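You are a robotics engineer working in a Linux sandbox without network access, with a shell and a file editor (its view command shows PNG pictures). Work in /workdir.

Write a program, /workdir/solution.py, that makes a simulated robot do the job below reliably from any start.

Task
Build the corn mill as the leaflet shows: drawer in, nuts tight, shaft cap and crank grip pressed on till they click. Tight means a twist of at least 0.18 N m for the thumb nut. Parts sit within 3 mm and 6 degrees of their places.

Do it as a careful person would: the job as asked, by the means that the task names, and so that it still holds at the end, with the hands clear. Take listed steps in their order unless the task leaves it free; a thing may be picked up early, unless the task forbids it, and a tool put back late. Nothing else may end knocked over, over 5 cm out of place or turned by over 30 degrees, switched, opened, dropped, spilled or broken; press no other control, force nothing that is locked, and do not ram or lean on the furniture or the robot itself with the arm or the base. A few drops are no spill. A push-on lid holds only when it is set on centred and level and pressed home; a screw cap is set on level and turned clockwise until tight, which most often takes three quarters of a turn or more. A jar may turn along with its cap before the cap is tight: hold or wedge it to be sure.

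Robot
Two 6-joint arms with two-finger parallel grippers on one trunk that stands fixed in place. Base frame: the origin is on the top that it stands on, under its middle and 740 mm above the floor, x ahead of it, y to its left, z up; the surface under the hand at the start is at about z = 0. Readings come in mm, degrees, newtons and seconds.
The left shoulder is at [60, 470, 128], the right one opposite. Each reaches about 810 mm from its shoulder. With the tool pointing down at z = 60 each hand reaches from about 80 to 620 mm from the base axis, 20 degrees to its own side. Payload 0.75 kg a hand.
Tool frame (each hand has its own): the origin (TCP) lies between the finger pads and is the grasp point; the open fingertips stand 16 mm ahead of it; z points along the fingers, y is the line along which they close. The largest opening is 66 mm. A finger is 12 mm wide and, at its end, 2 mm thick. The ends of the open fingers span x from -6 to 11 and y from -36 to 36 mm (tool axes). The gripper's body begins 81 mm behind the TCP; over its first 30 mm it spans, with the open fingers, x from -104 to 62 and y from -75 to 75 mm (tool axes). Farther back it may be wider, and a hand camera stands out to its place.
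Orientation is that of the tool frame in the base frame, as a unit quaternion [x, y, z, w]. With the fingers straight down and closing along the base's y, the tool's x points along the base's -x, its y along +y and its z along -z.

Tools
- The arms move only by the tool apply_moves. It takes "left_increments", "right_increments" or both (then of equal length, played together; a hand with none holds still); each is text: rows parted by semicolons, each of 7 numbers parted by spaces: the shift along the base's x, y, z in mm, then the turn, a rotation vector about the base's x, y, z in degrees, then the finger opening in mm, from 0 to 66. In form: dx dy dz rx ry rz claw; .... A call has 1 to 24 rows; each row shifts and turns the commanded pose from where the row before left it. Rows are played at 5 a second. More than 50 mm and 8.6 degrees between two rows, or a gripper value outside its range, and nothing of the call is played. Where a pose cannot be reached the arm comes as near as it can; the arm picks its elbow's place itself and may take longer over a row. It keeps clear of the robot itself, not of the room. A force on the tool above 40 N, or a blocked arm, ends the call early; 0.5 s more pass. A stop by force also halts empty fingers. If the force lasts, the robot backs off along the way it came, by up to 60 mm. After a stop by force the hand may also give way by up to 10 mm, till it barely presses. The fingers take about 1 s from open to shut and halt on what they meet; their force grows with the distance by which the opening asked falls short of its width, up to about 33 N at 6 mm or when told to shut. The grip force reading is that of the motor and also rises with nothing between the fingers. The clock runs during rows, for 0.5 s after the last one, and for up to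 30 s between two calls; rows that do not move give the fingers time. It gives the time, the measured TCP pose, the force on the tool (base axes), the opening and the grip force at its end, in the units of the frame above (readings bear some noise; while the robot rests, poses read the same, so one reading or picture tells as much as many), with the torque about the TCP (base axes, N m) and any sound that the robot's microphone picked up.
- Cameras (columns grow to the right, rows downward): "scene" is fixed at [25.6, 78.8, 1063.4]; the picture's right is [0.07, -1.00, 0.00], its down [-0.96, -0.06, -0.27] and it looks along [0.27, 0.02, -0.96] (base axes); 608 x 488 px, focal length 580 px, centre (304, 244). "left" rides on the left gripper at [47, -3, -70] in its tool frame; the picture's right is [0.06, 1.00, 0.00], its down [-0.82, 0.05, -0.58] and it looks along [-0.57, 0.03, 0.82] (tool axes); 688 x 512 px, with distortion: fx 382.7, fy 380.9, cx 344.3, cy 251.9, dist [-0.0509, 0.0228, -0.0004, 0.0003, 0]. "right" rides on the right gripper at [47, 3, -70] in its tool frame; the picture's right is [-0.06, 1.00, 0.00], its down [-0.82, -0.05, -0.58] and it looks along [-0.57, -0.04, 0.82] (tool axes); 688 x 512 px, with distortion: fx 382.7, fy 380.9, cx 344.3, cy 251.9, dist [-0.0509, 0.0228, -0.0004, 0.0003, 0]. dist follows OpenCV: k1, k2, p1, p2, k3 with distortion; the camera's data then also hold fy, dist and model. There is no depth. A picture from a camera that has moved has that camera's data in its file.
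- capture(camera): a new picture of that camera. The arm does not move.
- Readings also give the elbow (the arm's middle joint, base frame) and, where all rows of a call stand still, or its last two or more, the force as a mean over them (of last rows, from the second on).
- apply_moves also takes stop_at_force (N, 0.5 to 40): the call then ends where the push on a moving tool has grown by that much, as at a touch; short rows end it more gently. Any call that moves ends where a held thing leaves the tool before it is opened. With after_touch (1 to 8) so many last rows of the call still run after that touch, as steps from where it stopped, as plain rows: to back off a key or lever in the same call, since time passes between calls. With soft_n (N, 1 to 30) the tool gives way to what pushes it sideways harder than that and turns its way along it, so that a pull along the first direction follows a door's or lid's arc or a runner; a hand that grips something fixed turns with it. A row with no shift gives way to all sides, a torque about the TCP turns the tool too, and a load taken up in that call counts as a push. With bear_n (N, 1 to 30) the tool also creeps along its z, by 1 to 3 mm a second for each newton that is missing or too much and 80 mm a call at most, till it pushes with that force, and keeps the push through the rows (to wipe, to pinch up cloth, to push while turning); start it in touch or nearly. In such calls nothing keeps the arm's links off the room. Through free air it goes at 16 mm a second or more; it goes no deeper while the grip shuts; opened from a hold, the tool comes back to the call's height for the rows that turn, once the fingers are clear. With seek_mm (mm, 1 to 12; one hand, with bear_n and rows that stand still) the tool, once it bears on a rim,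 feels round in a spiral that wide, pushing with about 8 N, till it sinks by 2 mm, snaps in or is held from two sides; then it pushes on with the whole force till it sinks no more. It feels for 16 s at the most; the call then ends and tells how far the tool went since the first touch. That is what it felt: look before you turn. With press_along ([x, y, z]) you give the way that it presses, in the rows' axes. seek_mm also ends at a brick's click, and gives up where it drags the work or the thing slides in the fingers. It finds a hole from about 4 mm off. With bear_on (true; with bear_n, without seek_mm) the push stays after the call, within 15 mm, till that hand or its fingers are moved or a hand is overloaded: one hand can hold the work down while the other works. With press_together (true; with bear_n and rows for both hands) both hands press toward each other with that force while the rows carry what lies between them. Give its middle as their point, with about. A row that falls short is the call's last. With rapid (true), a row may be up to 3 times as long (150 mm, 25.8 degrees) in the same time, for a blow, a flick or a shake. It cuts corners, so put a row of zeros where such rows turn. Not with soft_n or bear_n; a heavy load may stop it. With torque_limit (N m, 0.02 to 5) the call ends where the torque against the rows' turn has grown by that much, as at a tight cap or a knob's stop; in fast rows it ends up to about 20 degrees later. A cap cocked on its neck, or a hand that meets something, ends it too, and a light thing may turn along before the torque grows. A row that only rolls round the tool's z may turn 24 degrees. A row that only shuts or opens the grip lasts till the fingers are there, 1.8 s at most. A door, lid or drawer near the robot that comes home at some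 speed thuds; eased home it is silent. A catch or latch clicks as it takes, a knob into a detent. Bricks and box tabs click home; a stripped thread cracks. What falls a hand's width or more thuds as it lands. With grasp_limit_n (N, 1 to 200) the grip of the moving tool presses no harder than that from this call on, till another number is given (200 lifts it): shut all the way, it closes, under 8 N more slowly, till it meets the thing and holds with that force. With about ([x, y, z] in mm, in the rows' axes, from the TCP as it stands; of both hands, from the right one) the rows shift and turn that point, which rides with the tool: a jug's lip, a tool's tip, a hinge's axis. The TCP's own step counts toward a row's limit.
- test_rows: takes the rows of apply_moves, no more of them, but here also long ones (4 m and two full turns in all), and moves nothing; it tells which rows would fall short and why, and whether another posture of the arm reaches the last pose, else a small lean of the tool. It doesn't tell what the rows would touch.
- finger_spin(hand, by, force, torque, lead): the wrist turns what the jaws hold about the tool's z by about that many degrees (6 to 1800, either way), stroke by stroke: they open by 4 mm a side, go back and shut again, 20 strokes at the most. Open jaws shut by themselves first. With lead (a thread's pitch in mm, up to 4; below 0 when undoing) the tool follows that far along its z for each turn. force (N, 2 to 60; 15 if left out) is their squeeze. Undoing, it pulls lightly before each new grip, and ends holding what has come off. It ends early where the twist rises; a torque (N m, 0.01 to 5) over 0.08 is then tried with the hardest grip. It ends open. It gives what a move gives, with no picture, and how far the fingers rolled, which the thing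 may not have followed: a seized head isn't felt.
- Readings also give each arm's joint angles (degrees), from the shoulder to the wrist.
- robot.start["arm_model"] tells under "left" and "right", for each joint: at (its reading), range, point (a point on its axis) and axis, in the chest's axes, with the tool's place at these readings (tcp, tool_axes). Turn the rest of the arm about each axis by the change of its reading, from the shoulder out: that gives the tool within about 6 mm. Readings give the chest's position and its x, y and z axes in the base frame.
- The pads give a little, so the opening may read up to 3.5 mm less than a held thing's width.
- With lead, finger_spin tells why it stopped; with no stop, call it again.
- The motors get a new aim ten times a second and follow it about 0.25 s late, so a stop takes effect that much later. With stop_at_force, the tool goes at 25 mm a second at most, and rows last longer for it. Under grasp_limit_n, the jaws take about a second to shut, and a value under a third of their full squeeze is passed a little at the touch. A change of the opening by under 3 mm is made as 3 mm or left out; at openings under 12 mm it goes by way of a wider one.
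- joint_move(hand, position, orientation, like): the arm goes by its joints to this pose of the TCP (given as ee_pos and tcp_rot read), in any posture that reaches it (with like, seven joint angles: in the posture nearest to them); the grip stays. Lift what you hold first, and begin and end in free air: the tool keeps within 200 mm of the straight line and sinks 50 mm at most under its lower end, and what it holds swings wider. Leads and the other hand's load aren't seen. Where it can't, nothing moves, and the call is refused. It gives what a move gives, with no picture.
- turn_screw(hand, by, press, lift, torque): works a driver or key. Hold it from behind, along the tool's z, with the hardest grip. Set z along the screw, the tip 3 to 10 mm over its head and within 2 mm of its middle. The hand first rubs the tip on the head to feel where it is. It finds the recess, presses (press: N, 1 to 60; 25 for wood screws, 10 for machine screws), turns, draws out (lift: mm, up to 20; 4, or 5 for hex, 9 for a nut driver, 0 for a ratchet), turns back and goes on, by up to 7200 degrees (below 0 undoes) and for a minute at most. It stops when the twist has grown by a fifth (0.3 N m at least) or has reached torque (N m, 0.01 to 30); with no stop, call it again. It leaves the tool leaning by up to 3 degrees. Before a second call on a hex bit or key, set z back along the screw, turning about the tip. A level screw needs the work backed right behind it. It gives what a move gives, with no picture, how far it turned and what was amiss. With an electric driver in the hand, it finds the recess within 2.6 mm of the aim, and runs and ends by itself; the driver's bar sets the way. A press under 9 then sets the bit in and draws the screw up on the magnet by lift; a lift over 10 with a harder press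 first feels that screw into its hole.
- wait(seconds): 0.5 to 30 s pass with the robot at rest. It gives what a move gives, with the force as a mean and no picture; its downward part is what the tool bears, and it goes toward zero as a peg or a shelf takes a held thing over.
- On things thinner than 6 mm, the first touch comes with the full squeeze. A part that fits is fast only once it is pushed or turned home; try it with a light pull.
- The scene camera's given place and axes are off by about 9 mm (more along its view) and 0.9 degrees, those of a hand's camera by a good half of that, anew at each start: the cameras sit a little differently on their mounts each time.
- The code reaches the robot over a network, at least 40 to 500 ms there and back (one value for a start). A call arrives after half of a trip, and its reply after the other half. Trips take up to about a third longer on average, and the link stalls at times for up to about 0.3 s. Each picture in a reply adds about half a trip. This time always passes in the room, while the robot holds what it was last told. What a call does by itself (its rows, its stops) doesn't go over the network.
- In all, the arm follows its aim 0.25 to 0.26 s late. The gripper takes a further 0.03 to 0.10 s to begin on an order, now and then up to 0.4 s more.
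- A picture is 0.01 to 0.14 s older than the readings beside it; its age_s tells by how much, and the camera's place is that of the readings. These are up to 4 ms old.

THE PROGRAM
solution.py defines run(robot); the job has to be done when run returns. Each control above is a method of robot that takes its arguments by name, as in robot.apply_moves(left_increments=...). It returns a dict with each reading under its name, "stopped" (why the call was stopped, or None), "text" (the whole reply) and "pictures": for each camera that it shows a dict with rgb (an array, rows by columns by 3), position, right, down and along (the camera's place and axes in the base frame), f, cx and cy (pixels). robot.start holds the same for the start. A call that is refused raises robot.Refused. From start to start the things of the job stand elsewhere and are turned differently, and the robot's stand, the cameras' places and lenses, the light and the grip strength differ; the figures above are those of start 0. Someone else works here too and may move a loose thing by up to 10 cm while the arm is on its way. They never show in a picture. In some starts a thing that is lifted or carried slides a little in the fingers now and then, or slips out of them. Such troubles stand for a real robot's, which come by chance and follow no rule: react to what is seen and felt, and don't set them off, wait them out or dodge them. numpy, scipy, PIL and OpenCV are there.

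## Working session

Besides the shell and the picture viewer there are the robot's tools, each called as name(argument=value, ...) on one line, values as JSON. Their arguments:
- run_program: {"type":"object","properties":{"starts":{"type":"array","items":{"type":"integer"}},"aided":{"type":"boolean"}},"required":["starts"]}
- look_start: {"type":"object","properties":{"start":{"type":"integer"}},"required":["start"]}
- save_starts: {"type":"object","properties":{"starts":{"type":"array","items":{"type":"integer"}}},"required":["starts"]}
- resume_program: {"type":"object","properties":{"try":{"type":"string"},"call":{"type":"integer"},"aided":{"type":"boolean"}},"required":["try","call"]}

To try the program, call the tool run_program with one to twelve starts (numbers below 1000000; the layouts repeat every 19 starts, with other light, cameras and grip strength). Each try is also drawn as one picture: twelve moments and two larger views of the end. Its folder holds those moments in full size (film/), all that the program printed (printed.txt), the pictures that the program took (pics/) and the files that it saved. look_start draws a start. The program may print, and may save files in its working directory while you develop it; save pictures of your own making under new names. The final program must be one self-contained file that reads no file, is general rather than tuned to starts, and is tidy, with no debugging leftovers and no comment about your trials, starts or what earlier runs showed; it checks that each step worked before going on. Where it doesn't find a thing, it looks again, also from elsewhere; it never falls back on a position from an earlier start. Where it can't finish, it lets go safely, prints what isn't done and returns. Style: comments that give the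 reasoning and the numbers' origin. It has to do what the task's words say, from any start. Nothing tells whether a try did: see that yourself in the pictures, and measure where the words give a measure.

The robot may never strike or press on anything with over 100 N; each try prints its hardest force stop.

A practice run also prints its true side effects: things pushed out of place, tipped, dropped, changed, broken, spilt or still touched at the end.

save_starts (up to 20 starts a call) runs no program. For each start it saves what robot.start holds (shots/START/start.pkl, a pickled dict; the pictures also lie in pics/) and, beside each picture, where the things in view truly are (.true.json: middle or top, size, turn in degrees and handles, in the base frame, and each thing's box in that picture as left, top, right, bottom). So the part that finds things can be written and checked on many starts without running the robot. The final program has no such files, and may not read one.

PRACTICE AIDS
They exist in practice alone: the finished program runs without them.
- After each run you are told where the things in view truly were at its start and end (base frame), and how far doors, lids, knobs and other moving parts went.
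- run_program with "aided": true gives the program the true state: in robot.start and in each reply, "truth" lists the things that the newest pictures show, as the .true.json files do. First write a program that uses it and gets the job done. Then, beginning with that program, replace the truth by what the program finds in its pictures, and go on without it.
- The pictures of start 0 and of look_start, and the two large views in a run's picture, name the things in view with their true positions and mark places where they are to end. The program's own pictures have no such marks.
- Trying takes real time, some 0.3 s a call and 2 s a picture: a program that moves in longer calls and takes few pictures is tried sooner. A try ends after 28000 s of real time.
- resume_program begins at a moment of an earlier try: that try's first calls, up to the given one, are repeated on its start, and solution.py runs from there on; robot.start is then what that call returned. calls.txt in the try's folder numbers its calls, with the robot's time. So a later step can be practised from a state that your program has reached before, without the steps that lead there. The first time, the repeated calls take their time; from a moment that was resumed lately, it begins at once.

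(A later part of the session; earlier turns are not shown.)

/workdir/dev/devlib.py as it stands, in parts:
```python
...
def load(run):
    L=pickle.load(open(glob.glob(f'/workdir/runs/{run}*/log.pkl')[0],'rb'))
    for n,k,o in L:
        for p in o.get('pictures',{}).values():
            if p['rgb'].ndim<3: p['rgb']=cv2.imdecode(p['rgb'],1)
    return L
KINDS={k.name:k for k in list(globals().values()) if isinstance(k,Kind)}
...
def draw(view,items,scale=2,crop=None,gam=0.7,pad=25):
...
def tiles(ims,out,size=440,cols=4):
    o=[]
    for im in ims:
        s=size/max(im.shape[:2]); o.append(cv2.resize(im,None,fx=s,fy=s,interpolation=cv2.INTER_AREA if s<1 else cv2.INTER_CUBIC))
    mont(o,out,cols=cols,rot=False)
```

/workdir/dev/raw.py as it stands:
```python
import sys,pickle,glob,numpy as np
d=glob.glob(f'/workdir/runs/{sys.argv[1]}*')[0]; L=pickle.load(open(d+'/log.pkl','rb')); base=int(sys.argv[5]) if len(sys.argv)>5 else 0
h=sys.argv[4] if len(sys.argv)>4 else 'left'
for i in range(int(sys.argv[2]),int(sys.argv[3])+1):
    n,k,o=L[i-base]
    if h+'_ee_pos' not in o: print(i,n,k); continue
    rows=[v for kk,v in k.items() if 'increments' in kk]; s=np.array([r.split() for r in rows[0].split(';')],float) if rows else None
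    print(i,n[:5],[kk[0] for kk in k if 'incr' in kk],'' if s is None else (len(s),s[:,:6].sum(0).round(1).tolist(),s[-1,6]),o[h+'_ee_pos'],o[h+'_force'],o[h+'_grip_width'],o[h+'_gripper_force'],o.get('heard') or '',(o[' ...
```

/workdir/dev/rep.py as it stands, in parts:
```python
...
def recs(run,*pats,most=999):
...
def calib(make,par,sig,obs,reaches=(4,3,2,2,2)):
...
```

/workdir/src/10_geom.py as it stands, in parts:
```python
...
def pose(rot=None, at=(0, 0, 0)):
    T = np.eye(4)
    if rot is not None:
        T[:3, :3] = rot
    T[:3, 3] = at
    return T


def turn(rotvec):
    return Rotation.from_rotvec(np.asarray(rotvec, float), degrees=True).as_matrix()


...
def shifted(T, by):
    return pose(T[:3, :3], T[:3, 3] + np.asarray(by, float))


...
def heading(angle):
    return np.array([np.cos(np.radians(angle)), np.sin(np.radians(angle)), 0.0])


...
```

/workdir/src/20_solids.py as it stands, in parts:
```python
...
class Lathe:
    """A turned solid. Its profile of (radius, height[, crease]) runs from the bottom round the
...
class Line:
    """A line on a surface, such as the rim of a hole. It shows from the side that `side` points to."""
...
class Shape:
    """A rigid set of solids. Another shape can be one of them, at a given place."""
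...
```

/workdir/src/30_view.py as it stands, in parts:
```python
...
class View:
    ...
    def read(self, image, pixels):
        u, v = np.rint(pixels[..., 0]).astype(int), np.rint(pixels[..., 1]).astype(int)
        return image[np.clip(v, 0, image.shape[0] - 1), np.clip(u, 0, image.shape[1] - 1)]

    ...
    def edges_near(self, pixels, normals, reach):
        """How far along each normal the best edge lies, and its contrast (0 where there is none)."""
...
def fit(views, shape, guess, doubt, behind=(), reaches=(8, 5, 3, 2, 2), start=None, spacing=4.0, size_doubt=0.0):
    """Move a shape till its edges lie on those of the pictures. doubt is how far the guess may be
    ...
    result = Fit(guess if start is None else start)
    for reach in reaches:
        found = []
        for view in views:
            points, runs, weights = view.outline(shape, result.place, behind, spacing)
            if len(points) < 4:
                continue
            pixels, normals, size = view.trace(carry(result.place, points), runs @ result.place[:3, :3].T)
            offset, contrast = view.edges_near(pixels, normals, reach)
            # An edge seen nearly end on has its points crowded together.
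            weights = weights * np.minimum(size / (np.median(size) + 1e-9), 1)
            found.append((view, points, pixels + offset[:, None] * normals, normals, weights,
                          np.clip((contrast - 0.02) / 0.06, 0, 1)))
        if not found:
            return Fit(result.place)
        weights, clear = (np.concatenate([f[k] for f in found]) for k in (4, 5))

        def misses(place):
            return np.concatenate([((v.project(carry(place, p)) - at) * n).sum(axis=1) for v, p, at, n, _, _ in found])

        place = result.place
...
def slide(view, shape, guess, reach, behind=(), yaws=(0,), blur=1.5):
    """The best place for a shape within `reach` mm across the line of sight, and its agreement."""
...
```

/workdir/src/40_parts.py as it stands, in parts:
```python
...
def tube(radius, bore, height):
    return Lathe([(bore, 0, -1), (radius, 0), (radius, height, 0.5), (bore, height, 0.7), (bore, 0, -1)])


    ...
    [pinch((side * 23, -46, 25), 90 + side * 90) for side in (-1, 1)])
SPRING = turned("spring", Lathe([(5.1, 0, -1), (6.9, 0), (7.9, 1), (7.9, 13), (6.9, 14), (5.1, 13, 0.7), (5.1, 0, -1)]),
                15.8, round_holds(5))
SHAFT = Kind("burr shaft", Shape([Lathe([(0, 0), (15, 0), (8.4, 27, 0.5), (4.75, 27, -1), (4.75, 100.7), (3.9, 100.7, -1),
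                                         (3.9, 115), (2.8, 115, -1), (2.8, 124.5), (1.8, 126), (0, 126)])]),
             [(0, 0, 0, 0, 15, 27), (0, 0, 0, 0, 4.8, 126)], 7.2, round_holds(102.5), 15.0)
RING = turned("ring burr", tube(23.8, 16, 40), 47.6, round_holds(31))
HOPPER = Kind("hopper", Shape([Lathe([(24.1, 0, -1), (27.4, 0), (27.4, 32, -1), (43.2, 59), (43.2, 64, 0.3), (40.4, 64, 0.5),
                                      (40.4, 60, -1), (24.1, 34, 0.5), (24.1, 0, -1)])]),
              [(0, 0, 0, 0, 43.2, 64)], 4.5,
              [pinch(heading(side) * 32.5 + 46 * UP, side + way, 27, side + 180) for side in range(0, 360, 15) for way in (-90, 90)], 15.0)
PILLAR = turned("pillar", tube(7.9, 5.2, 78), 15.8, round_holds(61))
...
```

```bash
cd /workdir && head -50 runs/024_start35/notes.txt | grep "tray\|detect" | cut -c1-130; python3 - <<'EOF'
import pickle
L=pickle.load(open('/workdir/runs/024_start35/log.pkl','rb'))
for t in L[0][2]['truth']:
    if t['name'] in('meal drawer','mill drawer tray','mill body','hopper','mill burr tray'): print(t)
print([t['name'] for t in L[0][2]['truth']])
EOF
awk '$1>395 && $1<420' runs/024_start36/notes.txt | cut -c1-140; python3 dev/raw.py 024_start36 408 415
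```

```text
26 tray -1.00 1.04 [372.0 -128.0 3.0]
32 tray -1.00 1.12 [372.0 -128.0 3.0]
37 tray 1.00 0.58 [360.0 400.0 0.0]
43 tray 1.00 0.57 [360.0 400.0 0.0]
43 detect hopper [] False
43 detect drawer [-11.8 -11.4 -11.2 -4.5 -11.1 -11.0] [373.0 -7.7 4.1]
43 detect bridge [-6.1 -7.0 -6.9 -7.2 -6.2 -5.9] [503.4 -150.7 3.6]
43 detect crank [8.5 -6.5 -8.0 -4.9 -7.8 0.6] [404.0 -191.0 4.2]
43 detect ring burr [3.2 -8.9 1.4 -6.5 -5.5 -5.1] [473.2 -183.0 3.7]
43 detect burr shaft [7.2 -12.1 -6.6 -8.4 -2.7 -13.7] [469.1 -121.2 4.3]
43 detect pillar [8.7 11.1 0.4 -6.8 -4.0 -8.5] [401.0 -59.6 3.7]
43 detect pillar [8.7 -0.3 -4.5 -13.2 -8.0 -11.6] [341.3 -63.7 3.8]
43 detect thumb nut [0.2 4.7] [389.6 -125.9 4.0]
43 detect thumb nut [0.2] [324.5 -129.8 4.0]
43 detect crank grip [8.2 -9.4 -1.6 -7.8 -4.5 -9.3] [266.0 -67.8 3.6]
43 detect collar [7.2 -10.2 -5.2 -5.1 -3.6 -0.7] [465.6 -56.1 4.0]
43 detect shaft cap [-8.3 -1.3 -4.1 -3.7 -4.4 -6.6] [498.8 -201.3 4.3]
43 detect spring [7.8 -2.6 -4.0 -3.7 -1.7 -3.2] [259.9 -133.6 4.1]
43 detect hopper [7.1 -6.0 -12.9 -11.3] [275.1 448.5 3.9]
43 detect drawer [2.1 -4.8 -9.8 -10.8 -10.7 -8.2] [422.7 442.4 2.7]
43 detect bridge [8.2 6.3 0.3 -6.3 -8.6 -0.7] [410.0 333.0 2.4]
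43 detect ring burr [-5.5 -7.2 -10.3 -6.7 -12.3 -8.5] [373.3 319.6 4.0]
43 detect thumb nut [-6.1 -6.8] [363.7 449.4 4.0]
43 detect shaft cap [7.7 -5.8] [265.4 342.8 3.9]
47 detect drawer [2.0 -5.9 -5.9 -7.0 -6.5 -7.2] [421.7 441.6 3.0]
47 detect ring burr [-2.5 -2.4 -7.1 -7.4 -5.6 -3.6] [99.5 680.9 -0.2]
47 detect thumb nut [-0.6] [379.1 446.5 3.9]
51 detect drawer [] False
51 detect ring burr [-2.1 -2.2 -2.7] [165.9 549.3 0.1]
51 detect thumb nut [] False
55 detect drawer [1.3 -1.9 -5.6 -2.6 -3.8 -2.7] [422.9 443.2 3.1]
55 detect ring burr [-7.6 -8.3 -9.3 -5.6 -9.6] [236.2 439.9 4.2]
55 detect thumb nut [-0.5 -3.6] [378.8 458.1 4.0]
59 detect drawer [2.5 -4.2 -5.6 -5.3 -7.2 -4.2] [422.9 442.1 2.8]
59 detect ring burr [-7.9 -8.6 -5.3 -8.5 -4.4 -4.8] [440.7 312.8 3.7]
59 detect thumb nut [-1.2] [361.0 445.3 3.9]
63 detect drawer [-5.3 -6.2 -5.8 -5.9 -5.5 -5.8] [372.7 -119.1 3.7]
63 detect ring burr [-0.6 -1.9 -3.3 -10.0 -9.3 -3.4] [-15.9 -60.1 0.1]
63 detect thumb nut [7.1 -6.4] [326.8 -133.6 3.7]
{'name': 'mill body', 'centre': [356.0, 119.0, 92.0], 'size': [156.0, 140.0, 184.0], 'yaw': 108.0, 'tilt': 0, 'foot_top_z': [0.0, 184.0]}
{'name': 'meal drawer', 'centre': [425.0, 442.0, 29.0], 'size': [102.0, 141.0, 49.0], 'yaw': -90.0, 'tilt': 0, 'foot_top_z': [4.0, 53.0]}
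{'name': 'hopper', 'centre': [281.0, 447.0, 36.0], 'size': [87.0, 85.0, 64.0], 'yaw': -90.0, 'tilt': 0, 'foot_top_z': [4.0, 68.0]}
{'name': 'mill burr tray', 'centre': [375.0, -127.0, 10.0], 'size': [220.0, 300.0, 20.0], 'yaw': -87.0, 'tilt': 0, 'foot_top_z': [0.0, 20.0]}
['mill body', 'meal drawer', 'burr spring', 'burr shaft', 'ring burr', 'hopper', 'brass pillar', 'brass pillar', 'mill bridge', 'shaft collar', 'crank', 'thumb nut', 'thumb nut', 'crank grip', 'shaft cap', 'mill burr tray']
398 mill 0.90 181 [-0.3 0.1 -0.0 0.0 0.1 0.1]
398 fitted ring burr 0.76 97 [0.1 -0.1 -1.8 -0.2 0.1 -0.0]
399 TRUE ring burr [-0.7 -0.5 96.0] [76.0, 116.0] yaw 38.00 tilt 0
399 == STATE 6 set the ring burr on 399 t 621.00
399 ## STEP 7 set the hopper on
403 sight hopper 0.65 160 [1.0 0.4 -0.0 -0.1 -0.2 0.0]
413 mill 0.80 106 [-0.1 -0.6 0.2 -0.2 0.0 -0.1]
413 held hopper 0.28 68 5.00 [0.6 -5.0 -6.8 1.6 0.8 0.2]
413 TROUBLE the hopper is not seen between the fingers
414 stopped stopped in row 12 (left hand): the held thing left the tool; the commanded pose is now the measured one 0.00 [1.3 0.5 0.9]
415 TROUBLE the hopper slipped out of the left hand
408 apply ['l'] (1, [0.0, 0.0, 0.0, 0.0, 0.0, 0.0], np.float64(0.0)) [265.2, 347.1, 63.8] [-0.9, 1.3, 1.7] 5.0 29.9  
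409 apply ['l'] (5, [0.8, -0.7, 30.0, -0.9, -0.8, 0.4], np.float64(0.0)) [264.2, 347.1, 86.9] [-0.4, 0.3, -9.0] 5.0 30.1  
410 apply ['l'] (10, [-26.6, 15.3, 188.7, 0.2, 0.0, 0.6], np.float64(0.0)) [242.3, 359.1, 276.1] [0.5, -0.1, -8.1] 5.0 30.4  
411 apply ['l'] (6, [-100.8, -24.7, 1.1, -3.8, -6.5, 25.1], np.float64(0.0)) [140.9, 335.7, 283.8] [5.5, -4.4, 5.4] 5.0 30.5  
412 apply ['l'] (12, [15.1, -216.8, -3.4, -0.1, 7.9, 26.7], np.float64(0.0)) [156.5, 122.9, 274.3] [-4.4, 10.4, -6.0] 5.0 29.7  
413 capture {'camera': 'left'}
414 apply ['l'] (12, [-2.8, 209.0, -99.1, 2.0, -7.9, -23.7], np.float64(0.0)) [151.5, 327.0, 181.2] [1.3, 0.5, 0.9] 0.0 23.4 thud stopped in row 12 (left hand): the held thing left the tool; the comma
415 wait []  [151.5, 327.0, 181.1] [0.6, 1.1, 0.0] 0.0 23.2  
```

```bash
cd /workdir && rm -f src/80_job.py.old && cp -r src /tmp/src_old && python3 - <<'EOF'
import re
def sub(f,a,b,c=1):
    s=open(f).read(); assert a in s,(f,a); open(f,'w').write(s.replace(a,b,c))
sub('src/30_view.py','''            offset, contrast = view.edges_near(pixels, normals, reach)
            # An edge seen nearly end on has its points crowded together.
            weights = weights * np.minimum(size / (np.median(size) + 1e-9), 1)
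            found.append((view, points, pixels + offset[:, None] * normals, normals, weights,
''','''            # Close by, a shape is not true to a pixel; there misses are counted in half millimetres.
            zoom = np.clip(np.median(size) / 2, 1, 2.2)
            offset, contrast = view.edges_near(pixels, normals, round(reach * zoom))
            # An edge seen nearly end on has its points crowded together.
            weights = weights * np.minimum(size / (np.median(size) + 1e-9), 1)
            found.append((view, points, pixels + offset[:, None] * normals, normals / zoom, weights,
''')
f='src/40_parts.py'
sub(f,'''Lathe([(5.1, 0, -1), (6.9, 0), (7.9, 1), (7.9, 13), (6.9, 14), (5.1, 13, 0.7), (5.1, 0, -1)]),
                15.8''','''Lathe([(5.1, 0, -1), (6.8, 0), (7.8, 1), (7.8, 13), (6.8, 14), (5.1, 13, 0.7), (5.1, 0, -1)]),
                15.6''')
sub(f,'''(0, 0), (15, 0), (8.4, 27, 0.5), (4.75, 27, -1), (4.75, 100.7), (3.9, 100.7, -1),
                                         (3.9, 115), (2.8, 115, -1), (2.8, 124.5), (1.8, 126), (0, 126)''','''(0, 0), (15.1, 0), (8.6, 26.3, 0.5), (4.9, 26.3, -1), (4.9, 100.3), (4.3, 100.3, -1),
                                         (4.3, 113.7), (2.9, 113.7, -1), (2.9, 124.5), (1.9, 126), (0, 126)''')
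sub(f,'''tube(23.8, 16, 40), 47.6''','''Lathe([(16, 0, -1), (23.8, 0), (23.8, 40, 0.5), (18, 40, 0.4), (16, 38, 0.7), (16, 0, -1)]),
              47.6''')
sub(f,'''(24.1, 0, -1), (27.4, 0), (27.4, 32, -1), (43.2, 59), (43.2, 64, 0.3), (40.4, 64, 0.5),
                                      (40.4, 60, -1), (24.1, 34, 0.5), (24.1, 0, -1)''','''(24.5, 0, 0.5), (27.9, 0), (27.9, 32, -1), (43.6, 59), (43.6, 64, 0.3), (40.5, 64, 0.5),
                                      (40.5, 60, -1), (24.5, 32.3, 0.5), (24.5, 0, -1)''')
sub(f,'(0, 0, 0, 0, 43.2, 64)','(0, 0, 0, 0, 43.6, 64)')
sub(f,'heading(side) * 32.5 + 46 * UP, side + way, 27,','heading(side) * 34.2 + 44.3 * UP, side + way, 22.7,')
EOF
cat > /tmp/t.py <<'EOF'
import sys; sys.path.insert(0,'/workdir/dev')
from rep import *
rng=np.random.default_rng(0)
for name in ('spring','burr shaft','ring burr','hopper','drawer'):
    K=KINDS[name]; out=[]; bad=[]
    for r in recs('024','sight '+name,most=3):
        v=r['view']; g=r['found'][0]
        def go(g):
            st=slide(v,K.shape,g,14,(),(0,) if K.round else (-5,0,5))[0]
            return fit([v],K.shape,g,[14,14,1,.4,.4,6],(),(6,4,3,2),st,size_doubt=.01)
        f=go(shifted(g,(*rng.normal(0,3,2),0))); out.append((r['args'][0],f.share,np.linalg.norm(gap(f.place,g)[:2])))
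        a=rng.uniform(0,360); f=go(shifted(g,30*heading(a))); bad.append(f.share if np.linalg.norm(gap(f.place,g)[:2])>4 else 0)
    out=np.array(out); print(name,'\n old',out[:,0],'\n new',out[:,1],'\n d',out[:,2].round(1),'\n bad',np.array(bad))
EOF
python3 /tmp/t.py
```

```text
spring 
 old [0.54 0.48 0.61 0.62 0.67 0.5  0.4  0.64 0.62 0.75 0.5  0.63] 
 new [0.79 0.67 0.88 0.69 0.93 0.86 0.73 0.95 0.89 0.82 0.79 0.96] 
 d [0.3 0.2 0.  0.2 0.  0.7 0.2 0.1 0.1 0.1 0.1 0.1] 
 bad [0.   0.12 0.23 0.11 0.07 0.09 0.14 0.12 0.18 0.1  0.08 0.2 ]
burr shaft 
 old [0.64 0.6  0.5  0.77 0.62 0.78 0.6  0.73 0.61 0.71 0.66 0.55] 
 new [0.74 0.63 0.61 0.76 0.74 0.89 0.66 0.81 0.76 0.82 0.68 0.6 ] 
 d [0.2 0.3 1.1 0.2 0.4 0.3 0.2 0.4 0.2 0.4 0.3 0.2] 
 bad [0.13 0.19 0.07 0.16 0.12 0.1  0.09 0.11 0.32 0.14 0.11 0.12]
ring burr 
 old [0.46 0.52 0.43 0.59 0.29 0.23 0.38 0.69 0.58 0.54 0.55] 
 new [0.51 0.61 0.6  0.79 0.6  0.6  0.63 0.7  0.57 0.65 0.64] 
 d [0.1 0.9 1.3 0.6 0.3 0.5 0.3 0.  0.1 0.1 0.7] 
 bad [0.14 0.08 0.09 0.2  0.17 0.17 0.2  0.19 0.16 0.18 0.12]
hopper 
 old [0.49 0.42 0.28 0.41 0.76 0.69 0.65 0.6 ] 
 new [0.81 0.79 0.68 0.7  0.81 0.66 0.75 0.81] 
 d [0.5 0.5 1.  0.6 0.4 0.5 0.4 0.4] 
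 bad [0.16 0.09 0.13 0.05 0.09 0.15 0.12 0.07]
drawer 
 old [0.37 0.44 0.27 0.43 0.56 0.48 0.25 0.17 0.5  0.54] 
 new [0.53 0.6  0.47 0.34 0.71 0.55 0.64 0.61 0.36 0.63] 
 d [1.4 0.3 1.3 6.2 0.3 0.2 2.5 1.8 1.6 0.1] 
 bad [0.32 0.17 0.17 0.15 0.38 0.29 0.15 0.28 0.26 0.19]
```

```bash
cd /workdir && cat > /tmp/t.py <<'EOF'
import sys; sys.path.insert(0,'/workdir/dev')
from rep import *
def mk(p):
    x,f,b,t,z=p['x'],p['f'],p['b'],p['t'],p['z']; inner=[(-x+t,-f+t),(x-t,-f+t),(x-t,b-t),(-x+t,b-t)]
    return Shape([*(box(*w,0,49,bevel=1.2,crease=p.get('c',.3),foot=.6) for w in((-x,x,-f,-f+t),(-x,x,b-t,b),(-x,-x+t,-f,b),(x-t,x,-f,b))),
      box(-50,50,-47,69.5,0,z,weight=0),Line([(*c,z) for c in inner+inner[:1]],weight=p.get('w',.5)),
      Lathe([(4.3, 0), (4.3, 9, -1), (10.7, 11), (10.7, 19.3, 0.3), (8, 22), (0, 22)], pose(turn([90, 0, 0]), (0, -48, 25)))])
par=dict(x=51,f=48,b=70.5,t=4,z=4); S=mk(par)
R=recs('024','sight drawer','held drawer'); obs=[]
rng=np.random.default_rng(0)
for r in R:
    v=r['view']; g=r['found'][0]; o=[]
    for sh in (DRAWER.shape,S):
        if r['name'][0]=='s':
            st=slide(v,sh,g,14,(),(-5,0,5))[0]; f=fit([v],sh,g,[14,14,1,.4,.4,6],(),(6,4,3,2),st,size_doubt=.01)
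        else: f=fit([v],sh,g,[2,2,2,2,2,2],(),(6,4,3,2),size_doubt=.01)
        o.append(f)
    print(r['run'],r['name'],[round(f.share,2) for f in o],gap(o[1].place,o[0].place).round(1))
    obs.append(dict(view=v,guess=o[1].place,doubt=[2,2,1,1,1,1]))
par=calib(mk,par,dict(t=1,z=2),obs)
tiles([draw(o['view'],[(mk(par),o['place'])],2)[::-1,::-1].copy() for o in obs[::4][:6]],'/tmp/a.png',460,3)
EOF
python3 /tmp/t.py
```

```text
024_start29 sight drawer [np.float64(0.54), np.float64(0.46)] [ 0.2 -0.2 -0.   0.2 -0.3  0.1]
024_start29 held drawer [np.float64(0.69), np.float64(0.64)] [ 0.5 -0.   0.5 -0.3 -0.5 -0. ]
024_start29 held drawer [np.float64(0.69), np.float64(0.64)] [ 0.1  0.2 -1.2  0.5  0.4  0. ]
024_start30 sight drawer [np.float64(0.6), np.float64(0.59)] [-0.2 -0.1 -0.1  0.1  0.3 -0.1]
024_start30 held drawer [np.float64(0.75), np.float64(0.67)] [-0.4  0.  -0.1  0.3  0.5 -0.1]
024_start30 held drawer [np.float64(0.68), np.float64(0.58)] [-0.3  0.2 -0.8  0.6  0.2 -0.1]
024_start31 sight drawer [np.float64(0.4), np.float64(0.43)] [-0.4 -0.8 -0.2  0.   0.3  0.1]
024_start31 sight drawer [np.float64(0.46), np.float64(0.53)] [-0.5 -0.6 -0.2  0.   0.4  0. ]
024_start31 held drawer [np.float64(0.52), np.float64(0.42)] [-0.  -0.   0.  -0.3  0.2  0.1]
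024_start31 held drawer [np.float64(0.74), np.float64(0.62)] [ 0.   0.  -0.1  0.2  0.2 -0.1]
024_start32 sight drawer [np.float64(0.7), np.float64(0.61)] [-0.1 -0.2 -0.   0.1  0.1 -0.1]
024_start32 held drawer [np.float64(0.78), np.float64(0.65)] [-0.1  0.  -0.   0.4  0.3 -0.1]
024_start32 held drawer [np.float64(0.73), np.float64(0.56)] [-0.1  0.   0.2  0.   0.5 -0. ]
024_start33 sight drawer [np.float64(0.56), np.float64(0.49)] [-0.  -0.3 -0.1 -0.  -0.1 -0. ]
024_start33 held drawer [np.float64(0.79), np.float64(0.66)] [-0.1  0.   0.   0.4  0.3 -0.1]
024_start33 held drawer [np.float64(0.74), np.float64(0.53)] [-0.1  0.1  0.2 -0.1  0.3  0. ]
024_start33 held drawer [np.float64(0.76), np.float64(0.58)] [-0.1 -0.3 -1.   0.1  0.7 -0. ]
024_start34 sight drawer [np.float64(0.65), np.float64(0.56)] [ 0.3 -0.   0.   0.2 -0.3 -0. ]
024_start34 sight drawer [np.float64(0.52), np.float64(0.55)] [ 0.  -1.   0.2 -0.6  0.2 -0.1]
024_start34 sight drawer [np.float64(0.32), np.float64(0.56)] [-1.5  0.1 -0.1  0.  -0.1  0.2]
024_start34 held drawer [np.float64(0.67), np.float64(0.67)] [ 0.2  0.1 -0.2  0.4 -0.3  0. ]
024_start34 held drawer [np.float64(0.59), np.float64(0.56)] [-0.   0.   0.  -0.1  0.3 -0. ]
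024_start36 sight drawer [np.float64(0.63), np.float64(0.6)] [ 0.  -0.   0.   0.2 -0.   0. ]
024_start36 held drawer [np.float64(0.76), np.float64(0.67)] [-0.5  0.  -0.2  0.3  0.5 -0.1]
024_start36 held drawer [np.float64(0.71), np.float64(0.65)] [-0.5  0.2 -0.3  0.6  0.4 -0.1]
25 share 0.47 t=4.20(0.04) z=3.60(0.17)
```

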